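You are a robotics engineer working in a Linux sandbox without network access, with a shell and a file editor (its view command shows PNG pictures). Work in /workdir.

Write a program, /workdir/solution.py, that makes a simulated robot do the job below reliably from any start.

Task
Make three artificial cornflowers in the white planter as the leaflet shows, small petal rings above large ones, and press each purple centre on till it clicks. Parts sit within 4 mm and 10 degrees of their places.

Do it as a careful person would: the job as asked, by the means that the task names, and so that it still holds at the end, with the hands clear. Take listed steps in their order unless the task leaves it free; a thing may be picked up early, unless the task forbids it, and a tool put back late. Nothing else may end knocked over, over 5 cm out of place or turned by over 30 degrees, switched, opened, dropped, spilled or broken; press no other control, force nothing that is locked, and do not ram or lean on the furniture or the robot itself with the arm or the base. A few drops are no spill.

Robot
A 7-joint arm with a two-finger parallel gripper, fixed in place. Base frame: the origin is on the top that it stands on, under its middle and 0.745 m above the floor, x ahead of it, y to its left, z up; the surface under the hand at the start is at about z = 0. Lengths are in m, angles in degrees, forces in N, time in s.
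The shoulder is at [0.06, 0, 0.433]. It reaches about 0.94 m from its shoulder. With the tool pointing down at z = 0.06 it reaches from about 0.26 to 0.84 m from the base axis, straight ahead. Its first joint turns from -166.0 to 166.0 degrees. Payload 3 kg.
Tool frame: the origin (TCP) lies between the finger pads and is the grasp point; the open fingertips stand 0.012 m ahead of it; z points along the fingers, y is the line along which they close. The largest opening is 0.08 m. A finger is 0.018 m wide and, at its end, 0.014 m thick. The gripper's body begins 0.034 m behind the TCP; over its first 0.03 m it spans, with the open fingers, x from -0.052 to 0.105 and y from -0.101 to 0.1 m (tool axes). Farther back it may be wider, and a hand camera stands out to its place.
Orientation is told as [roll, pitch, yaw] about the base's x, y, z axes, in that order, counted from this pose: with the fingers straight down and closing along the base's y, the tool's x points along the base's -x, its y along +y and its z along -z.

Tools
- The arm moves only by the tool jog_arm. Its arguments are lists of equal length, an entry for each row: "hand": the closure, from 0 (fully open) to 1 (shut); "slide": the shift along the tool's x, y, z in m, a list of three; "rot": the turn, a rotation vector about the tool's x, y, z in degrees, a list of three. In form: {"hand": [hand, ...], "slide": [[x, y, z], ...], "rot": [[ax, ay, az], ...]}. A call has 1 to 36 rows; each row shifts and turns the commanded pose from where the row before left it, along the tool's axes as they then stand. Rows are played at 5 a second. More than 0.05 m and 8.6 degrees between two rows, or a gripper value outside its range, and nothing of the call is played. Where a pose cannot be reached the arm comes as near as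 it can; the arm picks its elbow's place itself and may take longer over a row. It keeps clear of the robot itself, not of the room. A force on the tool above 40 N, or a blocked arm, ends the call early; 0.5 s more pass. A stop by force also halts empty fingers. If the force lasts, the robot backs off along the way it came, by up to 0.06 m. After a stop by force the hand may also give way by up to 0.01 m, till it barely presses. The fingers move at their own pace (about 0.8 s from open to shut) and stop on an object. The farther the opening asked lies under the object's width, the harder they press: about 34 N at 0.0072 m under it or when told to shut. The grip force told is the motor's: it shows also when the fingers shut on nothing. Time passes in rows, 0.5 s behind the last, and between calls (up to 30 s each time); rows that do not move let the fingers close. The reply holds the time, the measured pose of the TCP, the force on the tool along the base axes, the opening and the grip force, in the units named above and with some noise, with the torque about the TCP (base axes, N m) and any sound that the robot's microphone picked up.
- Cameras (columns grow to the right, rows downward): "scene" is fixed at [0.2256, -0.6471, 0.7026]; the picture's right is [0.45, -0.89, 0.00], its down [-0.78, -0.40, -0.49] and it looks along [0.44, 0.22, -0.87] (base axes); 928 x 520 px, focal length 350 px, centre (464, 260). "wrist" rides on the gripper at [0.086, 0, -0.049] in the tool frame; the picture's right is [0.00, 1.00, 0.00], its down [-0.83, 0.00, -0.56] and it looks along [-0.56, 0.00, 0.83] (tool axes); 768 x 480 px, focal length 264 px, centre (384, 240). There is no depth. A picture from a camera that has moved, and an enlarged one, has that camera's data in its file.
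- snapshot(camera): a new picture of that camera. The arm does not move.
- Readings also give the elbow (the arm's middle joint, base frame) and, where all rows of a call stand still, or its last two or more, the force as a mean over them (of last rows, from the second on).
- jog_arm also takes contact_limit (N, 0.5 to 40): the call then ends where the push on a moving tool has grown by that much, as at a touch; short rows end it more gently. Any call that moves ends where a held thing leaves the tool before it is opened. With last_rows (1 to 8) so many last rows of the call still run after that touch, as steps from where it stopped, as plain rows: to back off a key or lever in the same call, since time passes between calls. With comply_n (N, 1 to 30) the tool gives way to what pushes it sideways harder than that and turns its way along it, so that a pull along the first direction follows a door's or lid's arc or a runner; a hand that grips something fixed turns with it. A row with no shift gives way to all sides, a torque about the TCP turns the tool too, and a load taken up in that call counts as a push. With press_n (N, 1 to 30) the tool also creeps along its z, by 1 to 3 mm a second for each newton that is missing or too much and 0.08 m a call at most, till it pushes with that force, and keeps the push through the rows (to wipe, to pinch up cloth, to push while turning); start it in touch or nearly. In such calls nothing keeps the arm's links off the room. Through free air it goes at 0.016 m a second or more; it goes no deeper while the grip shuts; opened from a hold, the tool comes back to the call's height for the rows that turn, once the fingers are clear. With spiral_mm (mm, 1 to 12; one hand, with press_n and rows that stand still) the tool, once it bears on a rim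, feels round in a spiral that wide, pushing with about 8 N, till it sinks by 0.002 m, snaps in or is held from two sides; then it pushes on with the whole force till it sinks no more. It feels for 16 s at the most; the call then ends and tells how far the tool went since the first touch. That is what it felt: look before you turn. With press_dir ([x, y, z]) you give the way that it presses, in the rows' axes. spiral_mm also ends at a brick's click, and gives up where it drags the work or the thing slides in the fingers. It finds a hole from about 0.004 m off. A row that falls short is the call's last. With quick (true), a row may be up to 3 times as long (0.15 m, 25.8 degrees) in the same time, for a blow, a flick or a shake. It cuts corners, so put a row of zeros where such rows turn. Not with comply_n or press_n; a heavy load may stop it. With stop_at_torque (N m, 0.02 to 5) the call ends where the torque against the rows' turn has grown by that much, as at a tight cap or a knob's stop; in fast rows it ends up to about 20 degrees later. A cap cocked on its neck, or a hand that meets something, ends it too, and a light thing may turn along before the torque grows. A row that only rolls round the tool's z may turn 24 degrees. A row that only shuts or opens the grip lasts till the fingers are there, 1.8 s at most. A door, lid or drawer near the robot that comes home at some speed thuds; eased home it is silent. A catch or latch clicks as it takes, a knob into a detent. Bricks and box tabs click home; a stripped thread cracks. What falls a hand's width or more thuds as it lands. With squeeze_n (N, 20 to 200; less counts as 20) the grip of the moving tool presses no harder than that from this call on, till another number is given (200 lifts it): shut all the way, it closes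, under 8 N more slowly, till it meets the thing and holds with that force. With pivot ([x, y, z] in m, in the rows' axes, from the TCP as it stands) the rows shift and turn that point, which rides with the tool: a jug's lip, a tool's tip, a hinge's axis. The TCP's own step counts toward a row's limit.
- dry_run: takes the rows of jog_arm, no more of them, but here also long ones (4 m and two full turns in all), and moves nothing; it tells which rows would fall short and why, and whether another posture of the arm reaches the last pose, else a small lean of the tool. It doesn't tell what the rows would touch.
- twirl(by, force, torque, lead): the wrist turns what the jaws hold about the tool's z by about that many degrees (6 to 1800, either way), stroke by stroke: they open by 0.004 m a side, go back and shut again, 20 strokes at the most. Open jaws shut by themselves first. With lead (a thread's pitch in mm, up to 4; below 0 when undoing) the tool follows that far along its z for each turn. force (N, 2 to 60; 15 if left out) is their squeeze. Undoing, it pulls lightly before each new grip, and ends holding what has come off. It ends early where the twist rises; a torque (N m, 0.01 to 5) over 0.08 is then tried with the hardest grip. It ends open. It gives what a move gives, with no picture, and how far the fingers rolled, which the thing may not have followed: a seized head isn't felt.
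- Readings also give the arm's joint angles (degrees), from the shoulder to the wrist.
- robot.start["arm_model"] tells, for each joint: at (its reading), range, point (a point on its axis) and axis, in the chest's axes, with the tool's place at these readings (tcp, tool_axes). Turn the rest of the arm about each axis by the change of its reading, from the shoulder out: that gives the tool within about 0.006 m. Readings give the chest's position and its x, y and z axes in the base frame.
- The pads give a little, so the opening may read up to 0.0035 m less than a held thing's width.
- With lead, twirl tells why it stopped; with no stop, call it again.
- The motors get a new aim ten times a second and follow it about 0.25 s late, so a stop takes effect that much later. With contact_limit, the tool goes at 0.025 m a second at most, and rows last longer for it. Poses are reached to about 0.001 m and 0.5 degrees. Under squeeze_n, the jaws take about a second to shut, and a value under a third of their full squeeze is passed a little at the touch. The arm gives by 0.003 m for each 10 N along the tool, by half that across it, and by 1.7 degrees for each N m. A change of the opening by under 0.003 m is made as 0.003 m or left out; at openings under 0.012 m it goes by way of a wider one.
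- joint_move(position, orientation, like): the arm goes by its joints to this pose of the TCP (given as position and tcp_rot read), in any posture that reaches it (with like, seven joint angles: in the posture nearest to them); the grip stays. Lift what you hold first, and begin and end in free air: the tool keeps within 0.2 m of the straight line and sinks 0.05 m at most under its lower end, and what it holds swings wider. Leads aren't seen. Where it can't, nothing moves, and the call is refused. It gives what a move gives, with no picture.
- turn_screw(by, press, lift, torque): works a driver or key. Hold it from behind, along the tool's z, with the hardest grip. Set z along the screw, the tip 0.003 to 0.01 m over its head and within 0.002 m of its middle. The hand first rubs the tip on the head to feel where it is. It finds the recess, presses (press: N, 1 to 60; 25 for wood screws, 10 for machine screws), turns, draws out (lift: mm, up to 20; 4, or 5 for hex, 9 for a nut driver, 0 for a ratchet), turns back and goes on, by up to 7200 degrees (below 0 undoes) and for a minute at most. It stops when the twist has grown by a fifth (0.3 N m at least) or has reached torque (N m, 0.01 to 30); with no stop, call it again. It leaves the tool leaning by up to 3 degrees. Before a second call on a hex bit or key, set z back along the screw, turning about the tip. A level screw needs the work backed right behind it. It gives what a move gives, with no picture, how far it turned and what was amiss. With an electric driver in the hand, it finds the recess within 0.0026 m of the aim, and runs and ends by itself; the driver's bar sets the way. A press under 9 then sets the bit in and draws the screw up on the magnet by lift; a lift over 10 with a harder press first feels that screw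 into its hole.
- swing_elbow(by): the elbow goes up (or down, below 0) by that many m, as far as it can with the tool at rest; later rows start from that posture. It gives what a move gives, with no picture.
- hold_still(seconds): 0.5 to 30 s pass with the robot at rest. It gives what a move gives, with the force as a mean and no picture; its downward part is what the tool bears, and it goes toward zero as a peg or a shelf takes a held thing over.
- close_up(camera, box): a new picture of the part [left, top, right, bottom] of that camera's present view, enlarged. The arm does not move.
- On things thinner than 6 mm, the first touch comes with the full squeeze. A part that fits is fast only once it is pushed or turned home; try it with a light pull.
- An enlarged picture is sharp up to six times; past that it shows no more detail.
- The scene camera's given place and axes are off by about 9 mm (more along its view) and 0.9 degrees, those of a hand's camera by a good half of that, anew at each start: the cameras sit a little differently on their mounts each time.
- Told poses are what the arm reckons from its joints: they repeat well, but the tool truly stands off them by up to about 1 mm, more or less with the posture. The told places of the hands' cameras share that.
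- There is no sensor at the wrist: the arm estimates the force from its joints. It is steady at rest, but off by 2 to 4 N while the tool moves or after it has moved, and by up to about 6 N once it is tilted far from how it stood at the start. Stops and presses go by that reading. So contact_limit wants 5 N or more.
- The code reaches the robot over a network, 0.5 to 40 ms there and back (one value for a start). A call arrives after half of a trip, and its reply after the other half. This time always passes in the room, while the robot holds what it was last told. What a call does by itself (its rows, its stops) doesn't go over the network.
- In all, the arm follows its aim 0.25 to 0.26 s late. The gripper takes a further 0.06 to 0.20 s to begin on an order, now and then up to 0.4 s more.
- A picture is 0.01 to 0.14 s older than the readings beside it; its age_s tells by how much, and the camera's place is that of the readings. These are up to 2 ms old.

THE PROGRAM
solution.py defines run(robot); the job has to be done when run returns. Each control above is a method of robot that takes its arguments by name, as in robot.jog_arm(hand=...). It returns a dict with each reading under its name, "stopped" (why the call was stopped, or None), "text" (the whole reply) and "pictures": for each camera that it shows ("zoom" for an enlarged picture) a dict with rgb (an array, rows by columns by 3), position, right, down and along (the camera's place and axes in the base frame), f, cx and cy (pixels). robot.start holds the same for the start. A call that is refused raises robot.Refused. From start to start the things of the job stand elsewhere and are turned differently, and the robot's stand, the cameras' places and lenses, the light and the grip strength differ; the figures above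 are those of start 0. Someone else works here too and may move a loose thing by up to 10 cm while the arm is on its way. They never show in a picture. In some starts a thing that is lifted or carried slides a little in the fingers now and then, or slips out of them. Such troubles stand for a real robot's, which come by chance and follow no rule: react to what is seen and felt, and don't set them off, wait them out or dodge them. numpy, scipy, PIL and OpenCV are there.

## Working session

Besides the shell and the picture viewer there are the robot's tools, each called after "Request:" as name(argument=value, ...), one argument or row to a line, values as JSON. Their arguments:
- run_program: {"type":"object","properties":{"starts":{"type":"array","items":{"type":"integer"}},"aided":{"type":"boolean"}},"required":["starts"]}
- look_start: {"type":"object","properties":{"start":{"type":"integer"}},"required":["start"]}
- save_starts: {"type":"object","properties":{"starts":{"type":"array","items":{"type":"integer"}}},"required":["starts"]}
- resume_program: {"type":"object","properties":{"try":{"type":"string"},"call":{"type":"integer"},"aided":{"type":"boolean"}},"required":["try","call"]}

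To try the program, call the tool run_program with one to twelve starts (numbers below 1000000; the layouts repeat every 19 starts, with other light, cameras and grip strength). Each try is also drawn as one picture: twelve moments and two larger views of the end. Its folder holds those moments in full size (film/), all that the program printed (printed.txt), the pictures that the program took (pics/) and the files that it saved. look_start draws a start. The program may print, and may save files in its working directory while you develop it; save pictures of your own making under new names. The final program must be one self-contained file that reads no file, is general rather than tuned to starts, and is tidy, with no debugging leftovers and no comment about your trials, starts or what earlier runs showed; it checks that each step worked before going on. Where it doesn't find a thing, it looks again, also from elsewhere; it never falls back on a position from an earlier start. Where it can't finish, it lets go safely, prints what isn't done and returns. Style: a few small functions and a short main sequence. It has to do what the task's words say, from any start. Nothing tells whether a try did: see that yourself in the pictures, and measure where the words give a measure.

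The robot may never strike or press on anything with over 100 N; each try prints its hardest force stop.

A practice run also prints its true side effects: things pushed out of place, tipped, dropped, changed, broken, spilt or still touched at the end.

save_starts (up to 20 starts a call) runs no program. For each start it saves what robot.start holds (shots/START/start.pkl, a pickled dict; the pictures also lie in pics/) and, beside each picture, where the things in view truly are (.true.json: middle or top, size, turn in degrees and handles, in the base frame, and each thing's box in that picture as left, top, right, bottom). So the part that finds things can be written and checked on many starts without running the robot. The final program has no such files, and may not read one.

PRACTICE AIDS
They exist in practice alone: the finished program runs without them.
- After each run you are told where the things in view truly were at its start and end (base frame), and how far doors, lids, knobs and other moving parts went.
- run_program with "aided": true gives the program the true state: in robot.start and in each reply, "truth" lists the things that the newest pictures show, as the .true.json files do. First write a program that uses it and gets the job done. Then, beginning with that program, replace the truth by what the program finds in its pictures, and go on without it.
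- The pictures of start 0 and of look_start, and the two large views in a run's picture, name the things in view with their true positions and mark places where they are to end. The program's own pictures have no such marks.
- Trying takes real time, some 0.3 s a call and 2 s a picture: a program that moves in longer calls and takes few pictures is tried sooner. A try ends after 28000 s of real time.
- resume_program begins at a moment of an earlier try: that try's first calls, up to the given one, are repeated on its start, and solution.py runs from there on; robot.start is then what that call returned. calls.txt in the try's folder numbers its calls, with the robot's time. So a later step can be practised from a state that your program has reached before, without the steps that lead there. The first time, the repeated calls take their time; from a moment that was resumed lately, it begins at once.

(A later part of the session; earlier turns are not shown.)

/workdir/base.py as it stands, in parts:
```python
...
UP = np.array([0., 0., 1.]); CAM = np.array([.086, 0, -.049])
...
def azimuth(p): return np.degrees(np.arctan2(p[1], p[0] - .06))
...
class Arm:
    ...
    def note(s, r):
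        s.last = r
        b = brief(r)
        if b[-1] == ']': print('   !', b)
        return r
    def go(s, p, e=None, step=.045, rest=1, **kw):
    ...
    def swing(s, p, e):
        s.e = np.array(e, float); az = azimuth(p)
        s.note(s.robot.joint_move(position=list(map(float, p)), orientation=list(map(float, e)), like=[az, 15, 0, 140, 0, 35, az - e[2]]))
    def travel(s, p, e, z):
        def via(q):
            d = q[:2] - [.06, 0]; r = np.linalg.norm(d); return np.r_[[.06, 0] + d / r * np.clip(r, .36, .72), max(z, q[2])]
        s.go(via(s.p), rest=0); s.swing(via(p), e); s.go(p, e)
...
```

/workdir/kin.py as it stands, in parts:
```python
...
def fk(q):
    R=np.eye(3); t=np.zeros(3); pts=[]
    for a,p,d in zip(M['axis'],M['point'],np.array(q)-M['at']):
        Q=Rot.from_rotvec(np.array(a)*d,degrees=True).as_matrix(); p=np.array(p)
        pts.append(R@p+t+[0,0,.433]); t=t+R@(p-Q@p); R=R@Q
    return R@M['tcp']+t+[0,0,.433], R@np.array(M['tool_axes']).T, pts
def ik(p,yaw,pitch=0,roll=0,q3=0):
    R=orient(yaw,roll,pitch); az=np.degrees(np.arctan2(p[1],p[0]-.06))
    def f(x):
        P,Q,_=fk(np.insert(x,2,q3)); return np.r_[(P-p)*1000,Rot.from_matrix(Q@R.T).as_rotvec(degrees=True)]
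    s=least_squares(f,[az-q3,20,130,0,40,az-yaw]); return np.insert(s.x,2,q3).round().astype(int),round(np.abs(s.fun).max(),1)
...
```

```bash
cd /workdir; cut -c1-250 runs/007_start17/printed.txt | head -70
```

```text
cal 16 [-2.03 -2.46  6.62] [0.23 0.02 0.37] 0.23 [ 0.3315 -0.3402  0.0534  0.4237 -0.3476  0.0535  0.516  -0.355   0.0534]
stem rod [ 0.2132 -0.2193  0.1718] off [-0.0018 -0.0013 -0.0012] axis [-0.027 -0.037  0.999] miss 0.11 [(0.24, np.float64(5.3)), (0.23, np.float64(5.2))]
grip t=43.4 p=[0.2141, -0.2188, 0.1564] r=[-0.4, -35.3, 115.3] j=[-69, 11, 11, 155, 3, 49, -176] F=[2.6, -1.6, 0.5] w=0.0053 g=19.6 
Traceback (most recent call last):
  File "solution.py", line 159, in run
    a.travel(goal + .015 * UP, e, .34); a.fine(goal + .006 * UP); a.look(a.p - .05 * UP, 1.01, 'over_stem'); print(true('stem', S[k]))
    ~~~~~~~~^^^^^^^^^^^^^^^^^^^^^^^^^^
  File "solution.py", line 55, in travel
    s.go(via(s.p), rest=0); s.swing(via(p), e); s.go(p, e)
                            ~~~~~~~^^^^^^^^^^^
  File "solution.py", line 51, in swing
    s.note(s.robot.joint_move(position=list(map(float, p)), orientation=list(map(float, e)), like=[az, 15, 0, 140, 0, 35, az - e[2]]))
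           ~~~~~~~~~~~~~~~~~~^^^^^^^^^^^^^^^^^^^^^^^^^^^^^^^^^^^^^^^^^^^^^^^^^^^^^^^^^^^^^^^^^^^^^^^^^^^^^^^^^^^^^^^^^^^^^^^^^^^^^^^^
Refused: it found no way there; nothing moved
```

```bash
cd /workdir; ls; cat base.py
```

```text
base.py
cal.py
kin.py
leaflet.py
lib.py
main1.py
meas.py
mont.py
pics
runs
shots
solution.py
start0
t1.py
v
v_all.txt
import numpy as np, cv2, pickle
from scipy import ndimage as ndi
from scipy.optimize import least_squares
from scipy.spatial.transform import Rotation as Rot
UP = np.array([0., 0., 1.]); CAM = np.array([.086, 0, -.049])
CAM_AXES = Rot.from_matrix([[0, -.8286, -.56], [1, 0, 0], [0, -.56, .8286]]).as_matrix()
def unit(v): return v / np.linalg.norm(v, axis=-1, keepdims=True)
def turn(e): return Rot.from_euler('xyz', e, degrees=True).as_matrix() @ np.diag([-1., 1., -1.])
def azimuth(p): return np.degrees(np.arctan2(p[1], p[0] - .06))
def brief(r):
    extra = [l for l in r['text'].split('\n') if l.split(':')[0] not in ('time_s', 'position', 'tcp_rot', 'force', 'torque', 'width', 'grip_force', 'joint angles', 'elbow', 'chest position', 'chest axes', "joints allow a turn about the tool's z of", 'mean force', 'stops so far')]
    return f"t={r['time_s']} p={r['position']} r={r['tcp_rot']} j={[round(x) for x in r['joint angles']]} F={r['force']} w={r['width']} g={r['grip_force']} {[e[:150] for e in extra] or ''}"
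def save(name, c): pickle.dump(c, open(name + '.pkl', 'wb'))
class View:
    def __init__(s, c, m):
        s.c = c; s.rgb = c['rgb'].astype('f4'); A = Rot.from_matrix(np.array([c['right'], c['down'], c['along']]).T).as_matrix()
        s.p = c['position'] + A @ m[:3]; s.A = A @ Rot.from_rotvec(m[3:]).as_matrix(); s.f = c['f']; s.o = np.array([c['cx'], c['cy']]) - .5
    def pix(s, X):
        d = (X - s.p) @ s.A; return s.o + s.f * d[..., :2] / np.maximum(d[..., 2:], 1e-4)
    def at(s, X):
        uv = s.pix(X).astype('f4'); return cv2.remap(s.rgb, uv[..., 0], uv[..., 1], cv2.INTER_LINEAR)
class Arm:
    def __init__(s, robot):
        s.robot = robot; s.last = robot.start; s.hand = 0.; s.e = np.array(s.last['tcp_rot'], float); s.mount = np.zeros(6); s.n = 0
    @property
    def p(s): return np.array(s.last['position'], float)
    @property
    def R(s): return turn(s.last['tcp_rot'])
    def note(s, r):
        s.last = r
        b = brief(r)
        if b[-1] == ']': print('   !', b)
        return r
    def go(s, p, e=None, step=.045, rest=1, **kw):
        s.e = s.e if e is None else np.array(e, float); e0 = np.array(s.last['tcp_rot'], float)
        n = max(1, int(np.ceil(max(np.linalg.norm(p - s.p) / step, np.linalg.norm(s.e - e0) / 8))))
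        Rs = [turn(e0 + (s.e - e0) * i / n) for i in range(n + 1)]
        sl = [(R.T @ (p - s.p) / n).tolist() for R in Rs[:-1]] + [[0, 0, 0]] * rest
        ro = [Rot.from_matrix(A.T @ B).as_rotvec(degrees=True).tolist() for A, B in zip(Rs, Rs[1:])] + [[0, 0, 0]] * rest
        for k in range(0, len(sl), 36):
            s.note(s.robot.jog_arm(hand=[s.hand] * len(sl[k:k + 36]), slide=sl[k:k + 36], rot=ro[k:k + 36], **kw))
            if s.last['stopped'] or 'out of reach' in s.last['text']: return False
        return True
    def fine(s, p, e=None):
        s.go(p, e)
        for _ in range(3):
            if np.linalg.norm(s.p - p) < .00025: break
            s.go(p)
    def swing(s, p, e):
        s.e = np.array(e, float); az = azimuth(p)
        s.note(s.robot.joint_move(position=list(map(float, p)), orientation=list(map(float, e)), like=[az, 15, 0, 140, 0, 35, az - e[2]]))
    def travel(s, p, e, z):
        def via(q):
            d = q[:2] - [.06, 0]; r = np.linalg.norm(d); return np.r_[[.06, 0] + d / r * np.clip(r, .36, .72), max(z, q[2])]
        s.go(via(s.p), rest=0); s.swing(via(p), e); s.go(p, e)
    def wait(s, t=.5): return s.note(s.robot.hold_still(seconds=t))
    def grip(s, width, **kw):
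        s.hand = float(np.clip(1 - width / .08, 0, 1))
        return s.note(s.robot.jog_arm(hand=[s.hand] * 2, slide=[[0, 0, 0]] * 2, rot=[[0, 0, 0]] * 2, **kw))
    def look(s, X, z, tag):
        A = s.R @ CAM_AXES; d = (X - s.p - s.R @ CAM - A @ s.mount[:3]) @ A
        half = np.array([384, 240]) / z
        c = np.clip([384, 240] + 264.2 * d[:2] / d[2], half, [768, 480] - half)
        r = s.robot.close_up(camera='wrist', box=[float(x) for x in np.r_[c - half, c + half]]); s.truth = r.get('truth')
        c = r['pictures']['zoom']; s.n += 1
        save(f'{s.n:03d}_{tag}', c | dict(mount=s.mount, X=X, p=s.p, e=s.last['tcp_rot'], w=s.last['width'], truth=s.truth))
        return View(c, s.mount)
def green(im): return (im[..., 1] - np.maximum(im[..., 0], im[..., 2])) / (im[..., 1] + 15)
def purple(im): return (np.minimum(im[..., 0], im[..., 2]) - im[..., 1]) / (im[..., 2] + 15)
def cream(im): return np.log(im[..., 0] + 8) * .3
def disc(v, P, radius, feature, reach=.012):
    px = .0003; n = int((reach + radius + .003) / px); a = np.arange(-n, n + 1) * px
    X = P + np.stack(np.broadcast_arrays(a[None, :], a[:, None], 0.), -1)
    m = int((radius + .003) / px); rr = np.hypot(a[None, n - m:n + m + 1], a[n - m:n + m + 1, None])
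    I = (rr < radius - .0004) & (rr > radius - .0028); O = (rr > radius + .0008) & (rr < radius + .003)
    sc = cv2.filter2D(np.clip(feature(v.at(X)), -.05, 9), -1, (I / I.sum() - O / O.sum()).astype('f4'))[m:-m, m:-m]
    j, i = np.unravel_index(sc.argmax(), sc.shape); C = X[j + m, i + m]
    t = np.linspace(0, 2 * np.pi, 90, endpoint=False); D = np.stack([np.cos(t), np.sin(t), 0 * t], -1)
    r = radius + np.arange(-.0015, .0015, .00004)
    for _ in range(2):
        g = -ndi.gaussian_filter1d(feature(v.at(C + D[:, None] * r[None, :, None])), 3, axis=1, order=1)
        Q = C + D * r[g.argmax(1), None]
        s = least_squares(lambda x: np.linalg.norm(Q[:, :2] - x[:2], axis=1) - x[2], [C[0], C[1], radius], loss='cauchy', f_scale=.0001)
        C = np.r_[s.x[:2], C[2]]
    return C, s.x[2], np.mean(np.abs(s.fun) < .00025), sc.max()
def rod(v, P, length, reach=.012):
    d = P - v.p; side = unit(np.cross(d, UP)); px = .0001
    a = np.arange(-reach - .006, reach + .006, px); h = np.arange(reach + .004, -reach - length, -px)
    X = P + a[None, :, None] * side + h[:, None, None] * UP
    G = np.clip(cv2.GaussianBlur(green(cv2.GaussianBlur(v.at(X), (0, 0), 1)), (0, 0), 1), 0, .2)
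    ka = np.abs(np.arange(-50, 51) * px)[None, :]; kh = np.arange(30, -int(length / px), -1)[:, None] * px
    I = (ka < .002) & (kh < -.002); O = (ka > .003) & (kh < 0); T = (kh > .0003) & (ka < .0025); Q = (kh < -.0005) & (kh > -.003) & (ka < .0015)
    sc = cv2.matchTemplate(G, (I / I.sum() - O / O.sum() + .6 * (Q / Q.sum() - T / T.sum())).astype('f4'), cv2.TM_CCORR)
    j, i = np.unravel_index(sc.argmax(), sc.shape); j += 30; i += 50
    im = v.at(X); E = np.linalg.norm(ndi.gaussian_filter(np.sqrt(im), (2, 1.2, 0), order=(0, 1, 0)), axis=-1)
    rows = np.arange(j + 30, min(j + int(length / px), len(h))); mid = np.full(len(rows), float(i))
    for w in (10, 5):
        k = np.round(mid).astype(int)[:, None] + np.arange(-w, w + 1)
        l, r = [np.take_along_axis(k + o, E[rows[:, None], np.clip(k + o, 0, len(a) - 1)].argmax(1)[:, None], 1)[:, 0] for o in (-25, 25)]
        s = least_squares(lambda x: np.r_[(l + r) / 2 - x[0] - x[1] * (rows - j), x[1] * 30], [i, 0], loss='cauchy')
        mid = s.x[0] + s.x[1] * (rows - j)
    col = int(round(s.x[0])); top = ndi.gaussian_filter1d(np.sqrt(im[:, col - 5:col + 6].mean(1)), 1.2, axis=0, order=1)
    lo = max(j - 12, 0); j = lo + np.linalg.norm(top, axis=1)[lo:j + 12].argmax()
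    slope = -d[2] / np.hypot(*d[:2])
    tip = P + (a[0] + s.x[0] * px) * side + (h[j] - max(.0012 * slope, .0025 * slope - .002)) * UP
    return tip, unit(UP - s.x[1] * side), sc.max(), np.median(r - l) * px
def meet(rays):
    M = [np.eye(3) - np.outer(d, d) for p, d in rays]
    X = np.linalg.solve(sum(M), sum(m @ p for m, (p, d) in zip(M, rays)))
    return X, max(np.linalg.norm(m @ (X - p)) for m, (p, d) in zip(M, rays))
def locate_rod(a, tip, e, length, back, up, tag):
    R = turn(e); rays = []; normals = []; info = []
    for sgn in (-1, 1):
        a.go(tip + up * UP + back * unit(R[:, 0] * [1, 1, 0]) + sgn * .032 * R[:, 1], e, rest=2)
        v = a.look(tip - UP * length / 2, 3, tag); T, axis, sc, w = rod(v, tip, length)
        rays.append((v.p, unit(T - v.p))); normals.append(np.cross(T - v.p, axis)); info.append((round(float(sc), 2), round(w * 1000, 2)))
    X, miss = meet(rays); axis = unit(np.cross(*normals)); axis *= np.sign(axis[2])
    print(tag, 'rod', X.round(4), 'off', (X - tip).round(4), 'axis', axis.round(3), 'miss', round(miss * 1000, 2), info)
    return X, axis
def calibrate(a, S):
    obs = []
    for yaw, pitch, h in [(80, 0, .13), (30, -20, .1), (10, 0, .14), (-45, 25, .13), (-60, -30, .08), (-100, 0, .13)]:
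        a.swing(S[1] + h * UP, [0, pitch, yaw]); a.wait(); v = a.look(S[1], 1.4, 'cal')
        for i in range(3):
            u = v.pix(S[i])
            if 30 < u[0] < 738 and 30 < u[1] < 450:
                C, r, ok, sc = disc(v, S[i], .008, cream)
                if ok > .5: obs.append((v, i, unit(C - v.p) @ v.A))
    def f(x):
        Q = Rot.from_rotvec(x[3:6]).as_matrix()
        return np.concatenate([np.cross(v.A @ Q @ d, x[6 + 3 * i:9 + 3 * i] - v.p - v.A @ x[:3]) for v, i, d in obs]) * 1000
    s = least_squares(f, np.r_[np.zeros(6), S.ravel()], x_scale=.001, loss='soft_l1', f_scale=.2); a.mount = s.x[:6]
    print('cal', len(obs), (s.x[:3] * 1000).round(2), np.degrees(s.x[3:6]).round(2), np.abs(s.fun).max().round(2), s.x[6:].round(4))
    return s.x[6:].reshape(3, 3)
```

```bash
cd /workdir; cat main1.py; cat kin.py; cat mont.py
```

```text
def run(robot):
    a = Arm(robot); P = lambda tag: print(tag, brief(a.last))
    def true(word, near):
        T = [t for t in a.truth if word in t['name']]
        if not T: return None
        t = min(T, key=lambda t: np.linalg.norm(np.array(t['centre'][:2]) - near[:2])); return (t['centre'], t['yaw'], t['tilt'], t['foot_top_z'])
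    a.go(np.r_[a.p[:2], max(a.p[2], .34)]); a.swing(np.array([.42, -.36, .36]), [0, 15, 90]); a.wait()
    a.look(np.array([.42, -.36, 0]), 1.01, 'survey'); T = list(a.truth)
    a.look(np.array([.7, -.43, 0]), 4, 'survey'); T += [t for t in a.truth if 'centre' in t['name'] and t['centre'] not in [u['centre'] for u in T]]
    get = lambda w: sorted([t for t in T if w in t['name']], key=lambda t: t['centre'][0])
    t = get('planter')[0]; y = np.radians(t['yaw']); S = np.array([[t['centre'][0] + k * .092 * np.cos(y), t['centre'][1] + k * .092 * np.sin(y), .054] for k in (-1, 0, 1)])
    S = calibrate(a, S); yaw0 = np.degrees(np.arctan2(*(S[2] - S[0])[1::-1])); tips = [None] * 3
    side = [yaw0 - 50, yaw0 - 60, yaw0 - 50]
    def touch(dist, limit=5, step=.0015):
        z = a.p[2]; ok = a.go(a.p - dist * UP, step=step, rest=0, contact_limit=limit); a.wait(); print('   touch', round(z - a.p[2], 4), 'of', dist, a.last['force']); return ok
    st = get('flower stem')
    for t, k in ((st[2], 1), (st[1], 2), (st[0], 0)):
        L = t['size'][2]; tip = np.r_[t['centre'][:2], .008 + L]; e = [0, -35, azimuth(tip) + 170]; R = turn(e); out = unit(R[:, 0] * [1, 1, 0])
        a.grip(.04); a.travel(tip + .025 * UP + .04 * out, e, .25)
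        tip, axis = locate_rod(a, tip, e, .04, .03, .025, 'stem')
        G = tip - .016 * axis; a.go(tip + .02 * UP); a.fine(G); a.grip(0, squeeze_n=20); a.wait(); P('grip'); a.look(a.p - .05 * UP, 1.01, 'held_stem')
        foot = a.R.T @ (tip - L * axis - a.p)
        a.go(a.p + .035 * axis, step=.01); a.go(a.p + .03 * UP + .02 * out)
        e = [0, -35, side[k]]; goal = S[k] - turn(e) @ foot
        a.travel(goal + .015 * UP, e, .34); a.fine(goal + .006 * UP); a.look(a.p - .05 * UP, 1.01, 'over_stem'); print(true('stem', S[k]))
        touch(.05); P('in'); tips[k] = np.r_[S[k][:2], a.p[2] + .016]
        a.go(a.p + .0005 * UP); a.grip(.03); a.go(a.p + .05 * UP); a.look(tips[k], 1.01, 'done'); print(true('stem', S[k]))
    def pick(t, z, radius, feature, e, gz, opening, tag, height=.13, ahead=0.):
        X = np.r_[t['centre'][:2], z]; le = e if tag != 'leaf' and tag != 'cup' else [0, 0, -90]
        if tag in ('leaf', 'cup'): height = .26
        else: le = [0, 20, azimuth(X) + 155]
        a.travel(X + height * UP - turn(le) @ CAM, le, .3); a.wait()
        v = a.look(X, 3 if height < .2 else 4, tag); C, r, ok, sc = disc(v, X, radius, feature); print(tag, 'disc', C.round(4), (C - X).round(4), round(r, 5), ok, round(float(sc), 2))
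        a.grip(opening); G = np.r_[C[:2], gz] - ahead * turn(e)[:, 2]
        a.go(G + .06 * UP, e); a.fine(G + .02 * UP); a.fine(G); a.grip(0, squeeze_n=20); a.wait(); P('grip'); a.look(a.p, 3, 'held_' + tag)
        hold = a.R.T @ (np.r_[C[:2], .008] - a.p)
        a.go(a.p + .015 * UP, step=.005, rest=0); a.go(a.p + .04 * UP); return hold
    def place(k, hold, e, length, depth, tag, word, opening):
        le = [0, -20, yaw0 - 90]
        a.travel(tips[k] + .06 * UP, le, .31)
        tips[k], axis = locate_rod(a, tips[k], le, length, .008, .055, 'tip_' + tag)
        goal = tips[k] - turn(e) @ hold
        a.go(goal + .025 * UP, e); a.fine(goal + .004 * UP); a.look(a.p - .01 * UP, 3, 'over_' + tag); print(true(word, tips[k]))
        touch(.004 + depth); P('on'); a.look(a.p - .01 * UP, 3, 'on_' + tag); print(true(word, tips[k]))
        a.grip(opening); a.wait(); a.go(a.p + .05 * UP); a.look(tips[k] - .04 * UP, 1.5, 'done_' + tag); print(true(word, tips[k]))
    for k, t in enumerate(get('leaf')):
        hold = pick(t, .022, .0062, green, [0, 0, t['yaw']], .0275, .03, 'leaf')
        place(k, hold, [0, 0, yaw0 + (25, -15, 35)[k]], .03, .04, 'leaf', 'leaf', .03)
    for k, t in enumerate(get('cup')):
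        hold = pick(t, .021, .0106, green, [0, 0, 0], .044, .03, 'cup')
        place(k, hold, [0, 0, side[k]], .03, .03, 'cup', 'cup', .03); tips[k][2] = a.p[2] - .05 + .015
    for word, k, hub, gz, depth in (('large blue', 0, .009, .026, .024), ('large yellow', 1, .009, .026, .024), ('pink', 2, .018, .036, .024), ('small blue', 0, .009, .028, .015), ('small yellow', 1, .009, .028, .015)):
        t = get(word)[0]; pitch = 15 if np.hypot(t['centre'][0] - .06, t['centre'][1]) > .76 else 0
        hold = pick(t, .008 + hub, .0062, green, [0, pitch, azimuth(t['centre']) + 160], gz, t['size'][0] + .016, 'ring')
        place(k, hold, [0, pitch, side[k]], .012, depth, 'ring', word, t['size'][0] + .012)
    for k, t in enumerate(get('centre')):
        pitch = (0, 15, 32)[k]
        hold = pick(t, .021, .007, purple, [0, pitch, azimuth(t['centre']) + 170], .021, .03, 'centre', ahead=.006)
        place(k, hold, [0, pitch, side[k]], .005, .006, 'centre', 'centre', .025)
        a.grip(0); a.fine(tips[k] + .03 * UP, [0, 0, side[k]])
        for limit in (6, 10, 10):
            touch(.012, limit, .001); P('press')
        a.go(a.p + .04 * UP); a.look(tips[k], 3, 'pressed'); print(true('centre', tips[k]))
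    a.go(a.p + .08 * UP); print(' ' * 1500)
import pickle,numpy as np
from lib import *
from scipy.optimize import least_squares
st=pickle.load(open('shots/0/start.pkl','rb')); M=st['arm_model']
def fk(q):
    R=np.eye(3); t=np.zeros(3); pts=[]
    for a,p,d in zip(M['axis'],M['point'],np.array(q)-M['at']):
        Q=Rot.from_rotvec(np.array(a)*d,degrees=True).as_matrix(); p=np.array(p)
        pts.append(R@p+t+[0,0,.433]); t=t+R@(p-Q@p); R=R@Q
    return R@M['tcp']+t+[0,0,.433], R@np.array(M['tool_axes']).T, pts
def ik(p,yaw,pitch=0,roll=0,q3=0):
    R=orient(yaw,roll,pitch); az=np.degrees(np.arctan2(p[1],p[0]-.06))
    def f(x):
        P,Q,_=fk(np.insert(x,2,q3)); return np.r_[(P-p)*1000,Rot.from_matrix(Q@R.T).as_rotvec(degrees=True)]
    s=least_squares(f,[az-q3,20,130,0,40,az-yaw]); return np.insert(s.x,2,q3).round().astype(int),round(np.abs(s.fun).max(),1)
if __name__=='__main__':
    print('stem near base')
    for p in ([.068,-.216,.12],[.068,-.216,.15],[.143,-.216,.15],[.215,-.218,.185]):
        az=np.degrees(np.arctan2(p[1],p[0]-.06))
        for off,pitch in ((180,-20),(180,-30),(180,-40),(155,-30),(155,-40),(140,-40)):
            print(p,off,pitch,*ik(np.array(p),az+off,pitch))
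    print('leaf')
    for p in ([.087,-.286,.03],[.087,-.286,.06],[.087,-.286,.1],[.087,-.35,.2],[.173,-.286,.1],[.2,-.285,.15]): print(p,*ik(np.array(p),0))
    print('far')
    for p in ([.79,-.44,.022],[.79,-.44,.06],[.785,-.34,.022],[.71,-.44,.022]):
        az=np.degrees(np.arctan2(p[1],p[0]-.06))
        for off,pitch in ((180,10),(180,20),(180,30),(160,20),(160,30),(0,-20),(0,-25)):
            print(p,off,pitch,*ik(np.array(p),az+off,pitch))
import sys,pickle,cv2,numpy as np
def load(f):
    return pickle.load(open(f,'rb'))['rgb'][...,::-1] if f.endswith('pkl') else cv2.imread(f)
def mont(out,fs,cols=2,s=1.,flip=False):
    ims=[load(f) if isinstance(f,str) else f for f in fs]
    h,w=ims[0].shape[:2]
    ims=[cv2.resize(np.ascontiguousarray(i[::-1,::-1] if flip else i),(int(w*s),int(h*s)),interpolation=cv2.INTER_AREA) for i in ims]
    while len(ims)%cols: ims.append(ims[0]*0)
    cv2.imwrite(out,np.vstack([np.hstack(ims[i:i+cols]) for i in range(0,len(ims),cols)]))
if __name__=='__main__':
    mont(sys.argv[1],sys.argv[5:],int(sys.argv[2]),float(sys.argv[3]),sys.argv[4]=='f')
```

```bash
cd /workdir; ls v | head -80; ls runs/007_start17; cut -c1-260 runs/007_start17/printed.txt | head -40; cat runs/007_start17/calls.txt | cut -c1-200 | tail -20
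```

```text
a.png
b.png
c.png
sc0.png
sc12.png
sc16.png
sc4.png
sc8.png
scall.png
wr0.png
wr12.png
wr16.png
wr4.png
wr8.png
001_survey.pkl
002_survey.pkl
003_cal.pkl
004_cal.pkl
005_cal.pkl
006_cal.pkl
007_cal.pkl
008_cal.pkl
009_stem.pkl
010_stem.pkl
011_held_stem.pkl
calls.txt
film
film.png
pics
printed.txt
solution.py
cal 16 [-2.03 -2.46  6.62] [0.23 0.02 0.37] 0.23 [ 0.3315 -0.3402  0.0534  0.4237 -0.3476  0.0535  0.516  -0.355   0.0534]
stem rod [ 0.2132 -0.2193  0.1718] off [-0.0018 -0.0013 -0.0012] axis [-0.027 -0.037  0.999] miss 0.11 [(0.24, np.float64(5.3)), (0.23, np.float64(5.2))]
grip t=43.4 p=[0.2141, -0.2188, 0.1564] r=[-0.4, -35.3, 115.3] j=[-69, 11, 11, 155, 3, 49, -176] F=[2.6, -1.6, 0.5] w=0.0053 g=19.6 
Traceback (most recent call last):
  File "solution.py", line 159, in run
    a.travel(goal + .015 * UP, e, .34); a.fine(goal + .006 * UP); a.look(a.p - .05 * UP, 1.01, 'over_stem'); print(true('stem', S[k]))
    ~~~~~~~~^^^^^^^^^^^^^^^^^^^^^^^^^^
  File "solution.py", line 55, in travel
    s.go(via(s.p), rest=0); s.swing(via(p), e); s.go(p, e)
                            ~~~~~~~^^^^^^^^^^^
  File "solution.py", line 51, in swing
    s.note(s.robot.joint_move(position=list(map(float, p)), orientation=list(map(float, e)), like=[az, 15, 0, 140, 0, 35, az - e[2]]))
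           ~~~~~~~~~~~~~~~~~~^^^^^^^^^^^^^^^^^^^^^^^^^^^^^^^^^^^^^^^^^^^^^^^^^^^^^^^^^^^^^^^^^^^^^^^^^^^^^^^^^^^^^^^^^^^^^^^^^^^^^^^^
Refused: it found no way there; nothing moved
23 22.4 s close_up
24 23.9 s jog_arm
25 24.8 s jog_arm
26 30.9 s joint_move
27 32.1 s jog_arm
28 33.2 s jog_arm
29 33.3 s close_up
30 34.7 s jog_arm
31 34.7 s close_up
32 35.7 s jog_arm
33 36.7 s jog_arm
34 37.6 s jog_arm
35 38.6 s jog_arm
36 39.5 s jog_arm
37 42.4 s jog_arm
38 43.4 s hold_still
39 43.4 s close_up
40 45.0 s jog_arm
41 45.9 s jog_arm
42 47.3 s jog_arm
```

View /workdir/start0/pics/000_scene.png

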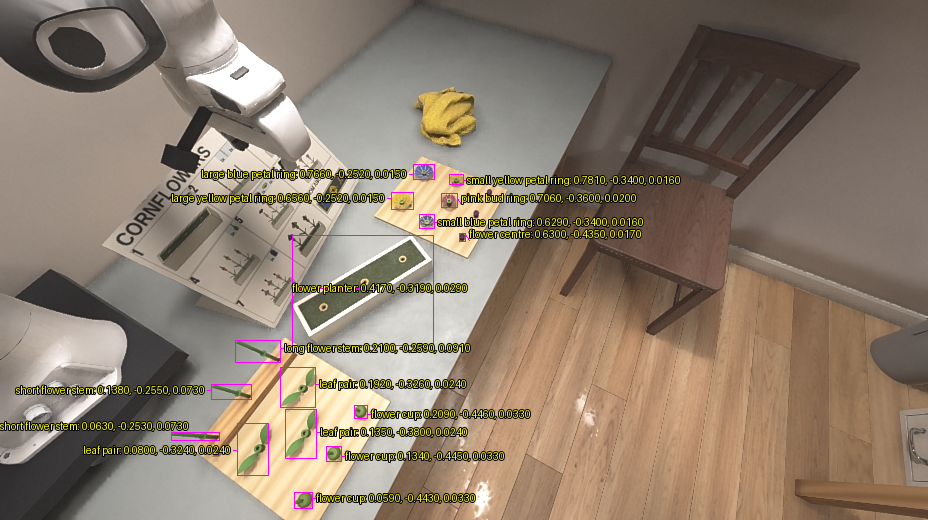

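```bash
cd /workdir; cat leaflet.py | head -30; ls runs/001*/ runs/001*/pics runs/002*/ runs/002*/pics | head -80; python3 mont.py v/a.png 2 1 n runs/007_start17/009_stem.pkl runs/007_start17/010_stem.pkl runs/007_start17/011_held_stem.pkl runs/007_start17/001_survey.pkl
```

```text
from meas import *
import json
c=L('leaflet')
# leaflet plane from its lower corners (on the table)
def on(c,u,v,z):
    d=ray(c,u,v); return c['position']+d*(z-c['position'][2])/d[2]
print(on(c,768-175,480-329,0.002),on(c,768-713,480-341,0.002))
im=cv2.imread('runs/002_start5/pics/004_wrist.png'); j={k:np.array(v) for k,v in json.load(open('runs/002_start5/pics/004_wrist.json')).items()}
print(on(j,495,99,0.002),on(j,94,87,0.002))
s={k:np.array(v) for k,v in json.load(open('runs/002_start5/pics/001_zoom.json')).items()}
def tri(rs):
    A=sum(np.eye(3)-np.outer(d,d) for p,d in rs); b=sum((np.eye(3)-np.outer(d,d))@p for p,d in rs); return np.linalg.solve(A,b)
print('top',tri([(j['position'],ray(j,493,377)),(s['position'],ray(s,122,35))]),tri([(j['position'],ray(j,85,381)),(s['position'],ray(s,827,38))]))
ims=[]
for k in range(19):
    d=pickle.load(open(f'shots/{k}/start.pkl','rb'))
    for cam in ('scene','wrist'):
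        c=d['pictures'][cam]
        a=np.arange(.25,.66,.001); t=np.arange(.30,-.03,-.001)
        X=np.stack([a[None,:]+0*t[:,None],-.165+t[:,None]*np.sin(.44)+0*a[None,:],t[:,None]*np.cos(.44)+0*a[None,:]],-1)
        e=X-c['position']; kk=np.maximum(e@c['along'],1e-3)
        o=cv2.remap(c['rgb'],(c['cx']-.5+c['f']*(e@c['right'])/kk).astype('f4'),(c['cy']-.5+c['f']*(e@c['down'])/kk).astype('f4'),cv2.INTER_CUBIC)[...,::-1]
        ims.append(np.ascontiguousarray(o[150:]))
        cv2.putText(ims[-1],str(k),(5,20),0,.7,(0,0,255),2)
while len(ims)%4: ims.append(ims[0]*0)
cv2.imwrite('v/a.png',np.vstack([np.hstack(ims[i:i+4]) for i in range(0,len(ims),4)]))
runs/002_start5/:
calls.txt
film
film.png
pics
printed.txt
solution.py

runs/002_start5/pics:
000_scene.json
000_scene.png
000_wrist.json
000_wrist.png
001_zoom.json
001_zoom.png
004_wrist.json
004_wrist.png
005_zoom.json
005_zoom.png
006_zoom.json
006_zoom.png
007_zoom.json
007_zoom.png
008_zoom.json
008_zoom.png
009_zoom.json
009_zoom.png
010_zoom.json
010_zoom.png
011_zoom.json
011_zoom.png
012_zoom.json
012_zoom.png
013_zoom.json
013_zoom.png
017_wrist.json
017_wrist.png
019_wrist.json
019_wrist.png
021_wrist.json
021_wrist.png
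025_wrist.json
025_wrist.pngls: cannot access 'runs/001*/': No such file or directory
ls: cannot access 'runs/001*/pics': No such file or directory
```

View /workdir/v/a.png

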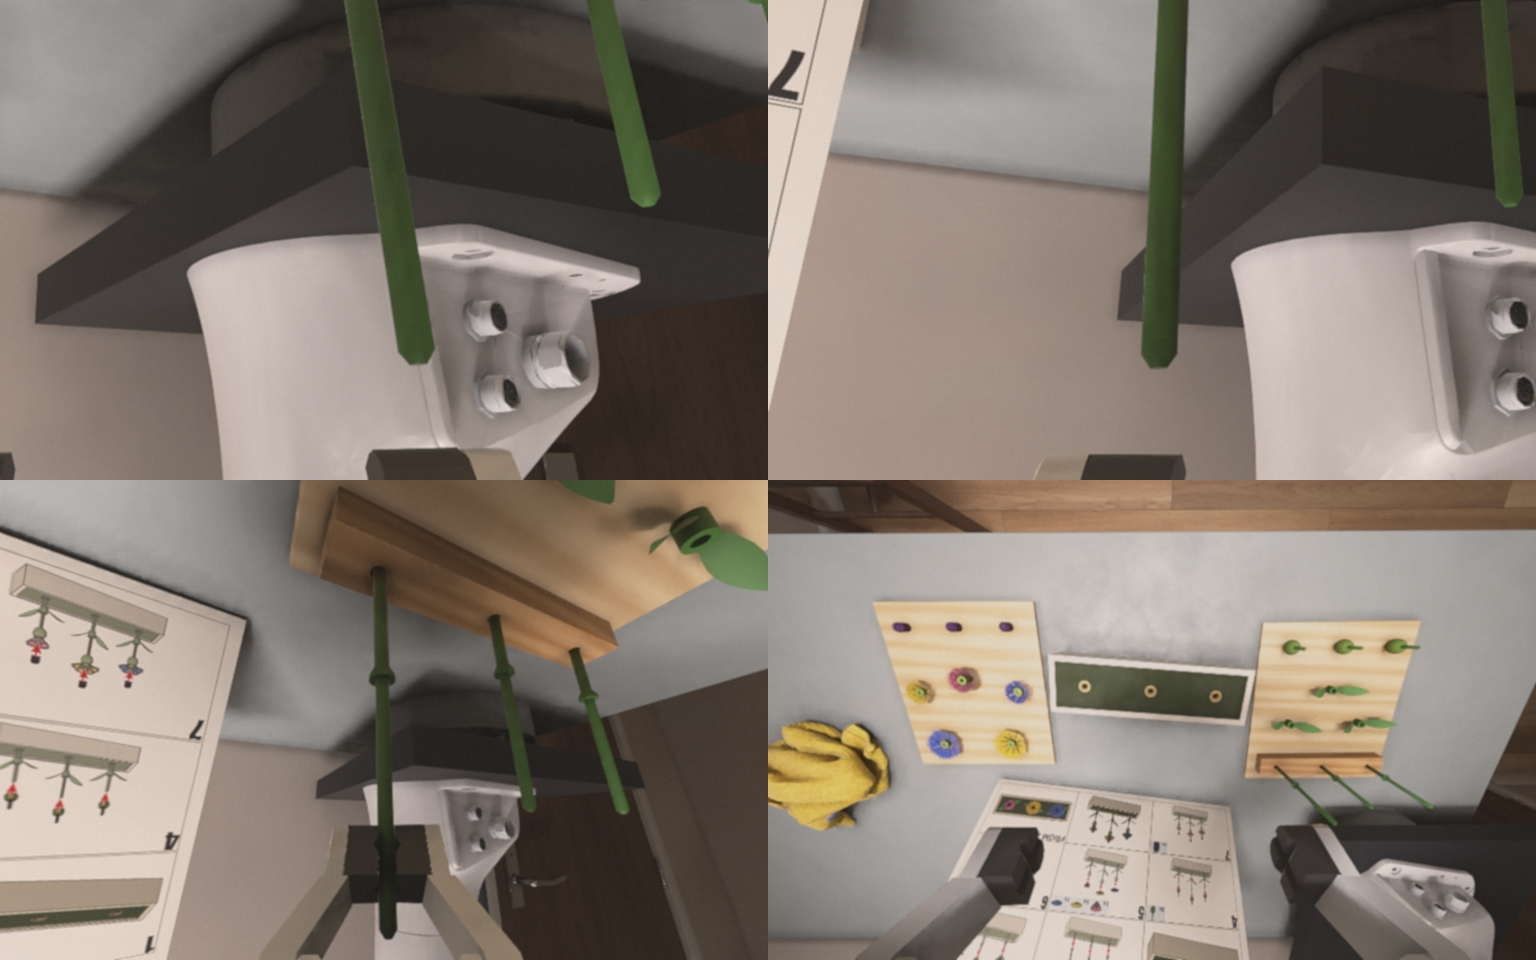

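View /workdir/runs/002_start5/pics/004_wrist.png

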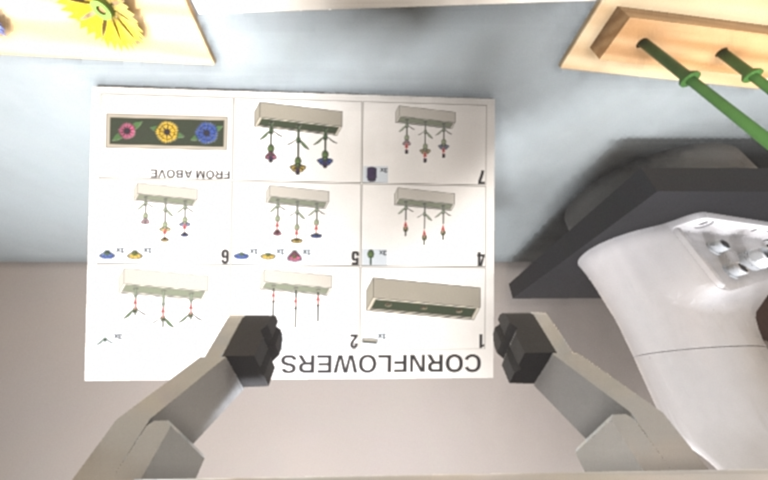

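```bash
cd /workdir; cat > t2.py <<'E'
from kin import *
print(M['range'])
for p,yaw,pitch in (([.27,-.29,.34],115,-35),([.42,-.35,.34],-65,-35),([.42,-.35,.34],115,-35),([.42,-.35,.2],-65,-35),([.42,-.35,.2],-65,-20),([.42,-.35,.3],-90,-20),([.33,-.3,.3],-90,-20),([.33,-.3,.15],-90,-20)):
    print(p,yaw,pitch,*ik(np.array(p),yaw,pitch))
q0=ik(np.array([.27,-.29,.34]),115,-35)[0]; q1=ik(np.array([.42,-.35,.34]),-65,-35)[0]
for t in np.linspace(0,1,6): print(fk(q0+(q1-q0)*t)[0].round(3))
E
python3 t2.py
```

```text
[[-164.0, 164.0], [-99.0, 99.0], [-164.0, 164.0], [6.0, 174.0], [-164.0, 164.0], [-33.0, 179.0], [-209.0, 119.0]]
[0.27, -0.29, 0.34] 115 -35 [ -57   -4    0  136    5   83 -174] 0.0
[0.42, -0.35, 0.34] -65 -35 [-50  -6   0 148 -68   9  80] 0.0
[0.42, -0.35, 0.34] 115 -35 [ -48   18    0  106   10   89 -166] 0.0
[0.42, -0.35, 0.2] -65 -35 [-30  24   0 148  43 -29 -10] 0.0
[0.42, -0.35, 0.2] -65 -20 [-51  17   0 142 -62   5  75] 0.0
[0.42, -0.35, 0.3] -90 -20 [-43   0   0 143 -34  26  76] 0.0
[0.33, -0.3, 0.3] -90 -20 [-48 -15   0 162 -36  23  74] 0.0
[0.33, -0.3, 0.15] -90 -20 [-27  25   0 147  86 -18 -24] 0.0
[ 0.267 -0.288  0.339]
[ 0.262 -0.342  0.324]
[ 0.281 -0.386  0.324]
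[ 0.321 -0.407  0.333]
[ 0.373 -0.396  0.341]
[ 0.421 -0.351  0.345]
```

```bash
cd /workdir; python3 - <<'E'
s=open('base.py').read()
s=s.replace("""        s.e = np.array(e, float); az = azimuth(p)
        s.note(s.robot.joint_move(position=list(map(float, p)), orientation=list(map(float, e)), like=[az, 15, 0, 140, 0, 35, az - e[2]]))
""","""        az = azimuth(p); e = np.array(e, float)
        try: s.note(s.robot.joint_move(position=list(map(float, p)), orientation=list(map(float, e)), like=[az, 15, 0, 140, 0, 35, az - e[2]])); s.e = e
        except s.robot.Refused as x:
            print('   refused', x, p, e)
            if depth > 1: raise
            s.swing((s.p + p) / 2, (s.e + e) / 2, depth + 1); s.swing(p, e, depth + 1)
""").replace("def swing(s, p, e):","def swing(s, p, e, depth=0):")
s=s.replace("e0 = np.array(s.last['tcp_rot'], float)\n","e0 = np.array(s.last['tcp_rot'], float); e0[2] += 360 * round((y0 - e0[2]) / 360)\n").replace("        s.e = s.e if e is None","        y0 = s.e[2]; s.e = s.e if e is None")
open('base.py','w').write(s)
s=open('main1.py').read()
s=s.replace("side = [yaw0 - 50, yaw0 - 60, yaw0 - 50]","side = [yaw0 + 45, yaw0 + 90, yaw0 + 135]")
s=s.replace("a.travel(goal + .015 * UP, e, .34)","a.travel(goal + .015 * UP, e, .36)")
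s=s.replace("le = [0, -20, yaw0 - 90]","le = [0, -20, yaw0 + (70, 90, 110)[k]]")
s=s.replace("a.go(a.p + .035 * axis, step=.01); a.go(a.p + .03 * UP + .02 * out)","P('pre'); a.go(a.p + .035 * axis, step=.01); P('lift'); a.go(a.p + .03 * UP + .02 * out)")
open('main1.py','w').write(s)
E
cat base.py main1.py > solution.py
```

```text
(no output)
```

Request:
run_program(
  starts=[17],
  aided=true,
)

```text
start 17: the program ran to its end; ended at 681 s after 599 calls; force stops 0; side effects: none; picture: runs/008_start17/film.png
truly, at the start (base frame, m): flower planter middle [0.423, -0.349, 0.029], turned -5.0 degrees; short flower stem middle [0.143, -0.216, 0.073], turned 0.0 degrees; leaf pair middle [0.087, -0.286, 0.024], turned 8.0 degrees; flower cup middle [0.069, -0.406, 0.033], turned 0.0 degrees; large blue petal ring middle [0.766, -0.252, 0.015], turned 0.0 degrees; small blue petal ring middle [0.629, -0.34, 0.016], turned 0.0 degrees; long flower stem middle [0.215, -0.218, 0.091], turned 0.0 degrees; leaf pair middle [0.199, -0.285, 0.024], turned -6.0 degrees; flower cup middle [0.144, -0.406, 0.033], turned 0.0 degrees; large yellow petal ring middle [0.656, -0.252, 0.015], turned 0.0 degrees; small yellow petal ring middle [0.781, -0.34, 0.016], turned 0.0 degrees; short flower stem middle [0.068, -0.216, 0.073], turned 0.0 degrees; leaf pair middle [0.143, -0.341, 0.024], turned 3.0 degrees; flower cup middle [0.219, -0.405, 0.033], turned 0.0 degrees; pink bud ring middle [0.705, -0.36, 0.02], turned 0.0 degrees; flower centre middle [0.63, -0.435, 0.017], turned 0.0 degrees
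truly, at the end (base frame, m): flower planter middle [0.423, -0.349, 0.029], turned -5.0 degrees; short flower stem middle [0.515, -0.356, 0.085], turned 35.0 degrees; leaf pair middle [0.331, -0.342, 0.096], turned 21.0 degrees; flower cup middle [0.33, -0.345, 0.162], turned 46.0 degrees; large blue petal ring middle [0.33, -0.346, 0.168], turned -96.0 degrees; small blue petal ring middle [0.33, -0.346, 0.177], turned -83.0 degrees; long flower stem middle [0.444, -0.541, 0.006], turned 61.0 degrees; leaf pair middle [0.515, -0.357, 0.096], turned 15.0 degrees; flower cup middle [0.441, -0.253, 0.009], turned -64.0 degrees; large yellow petal ring middle [0.421, -0.259, 0.016], turned 37.0 degrees; small yellow petal ring middle [0.426, -0.311, 0.065], turned -49.0 degrees; short flower stem middle [0.331, -0.342, 0.085], turned -35.0 degrees; leaf pair middle [0.417, -0.352, 0.061], turned -17.0 degrees; flower cup middle [0.515, -0.356, 0.162], turned 49.0 degrees; pink bud ring middle [0.514, -0.355, 0.173], turned 156.0 degrees; flower centre middle [0.329, -0.347, 0.188], turned -93.0 degrees
 -96] F=[1.4, -1.2, 2.0] w=0.0 g=25.7 
   ! t=674.5 p=[0.331, -0.3439, 0.2095] r=[-0.5, 0.3, 40.1] j=[-35, 8, -16, 150, 5, 23, -95] F=[2.5, -0.3, 4.4] w=0.0 g=25.3 ["stopped in row 9: the force on the tool changed by as much as was asked; the commanded pose now lies on the row's line, as far along as the tool got"]
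   touch 0.0003 of 0.012 [2.8, -0.2, 3.9]
press t=675.5 p=[0.33, -0.3435, 0.2095] r=[-0.1, 0.1, 40.6] j=[-35, 7, -16, 150, 5, 23, -96] F=[2.8, -0.2, 3.9] w=0.0 g=25.3 
   ! t=677.7 p=[0.3306, -0.344, 0.2084] r=[-0.1, 0.1, 40.6] j=[-35, 8, -16, 149, 5, 23, -96] F=[1.2, -1.2, 4.5] w=0.0 g=25.3 ['heard: snap', "stopped in row 8: the force on the tool changed by as much as was asked; the commanded pose now lies on the row's line, as far along as the tool got"]
   touch 0.0011 of 0.012 [1.5, -0.9, 4.2]
press t=678.8 p=[0.3297, -0.3435, 0.2084] r=[-0.1, 0.1, 40.6] j=[-35, 8, -16, 150, 5, 23, -96] F=[1.5, -0.9, 4.2] w=0.0 g=25.5 
([0.329, -0.347, 0.188], -93.0, 5, [0.179, 0.197])
```

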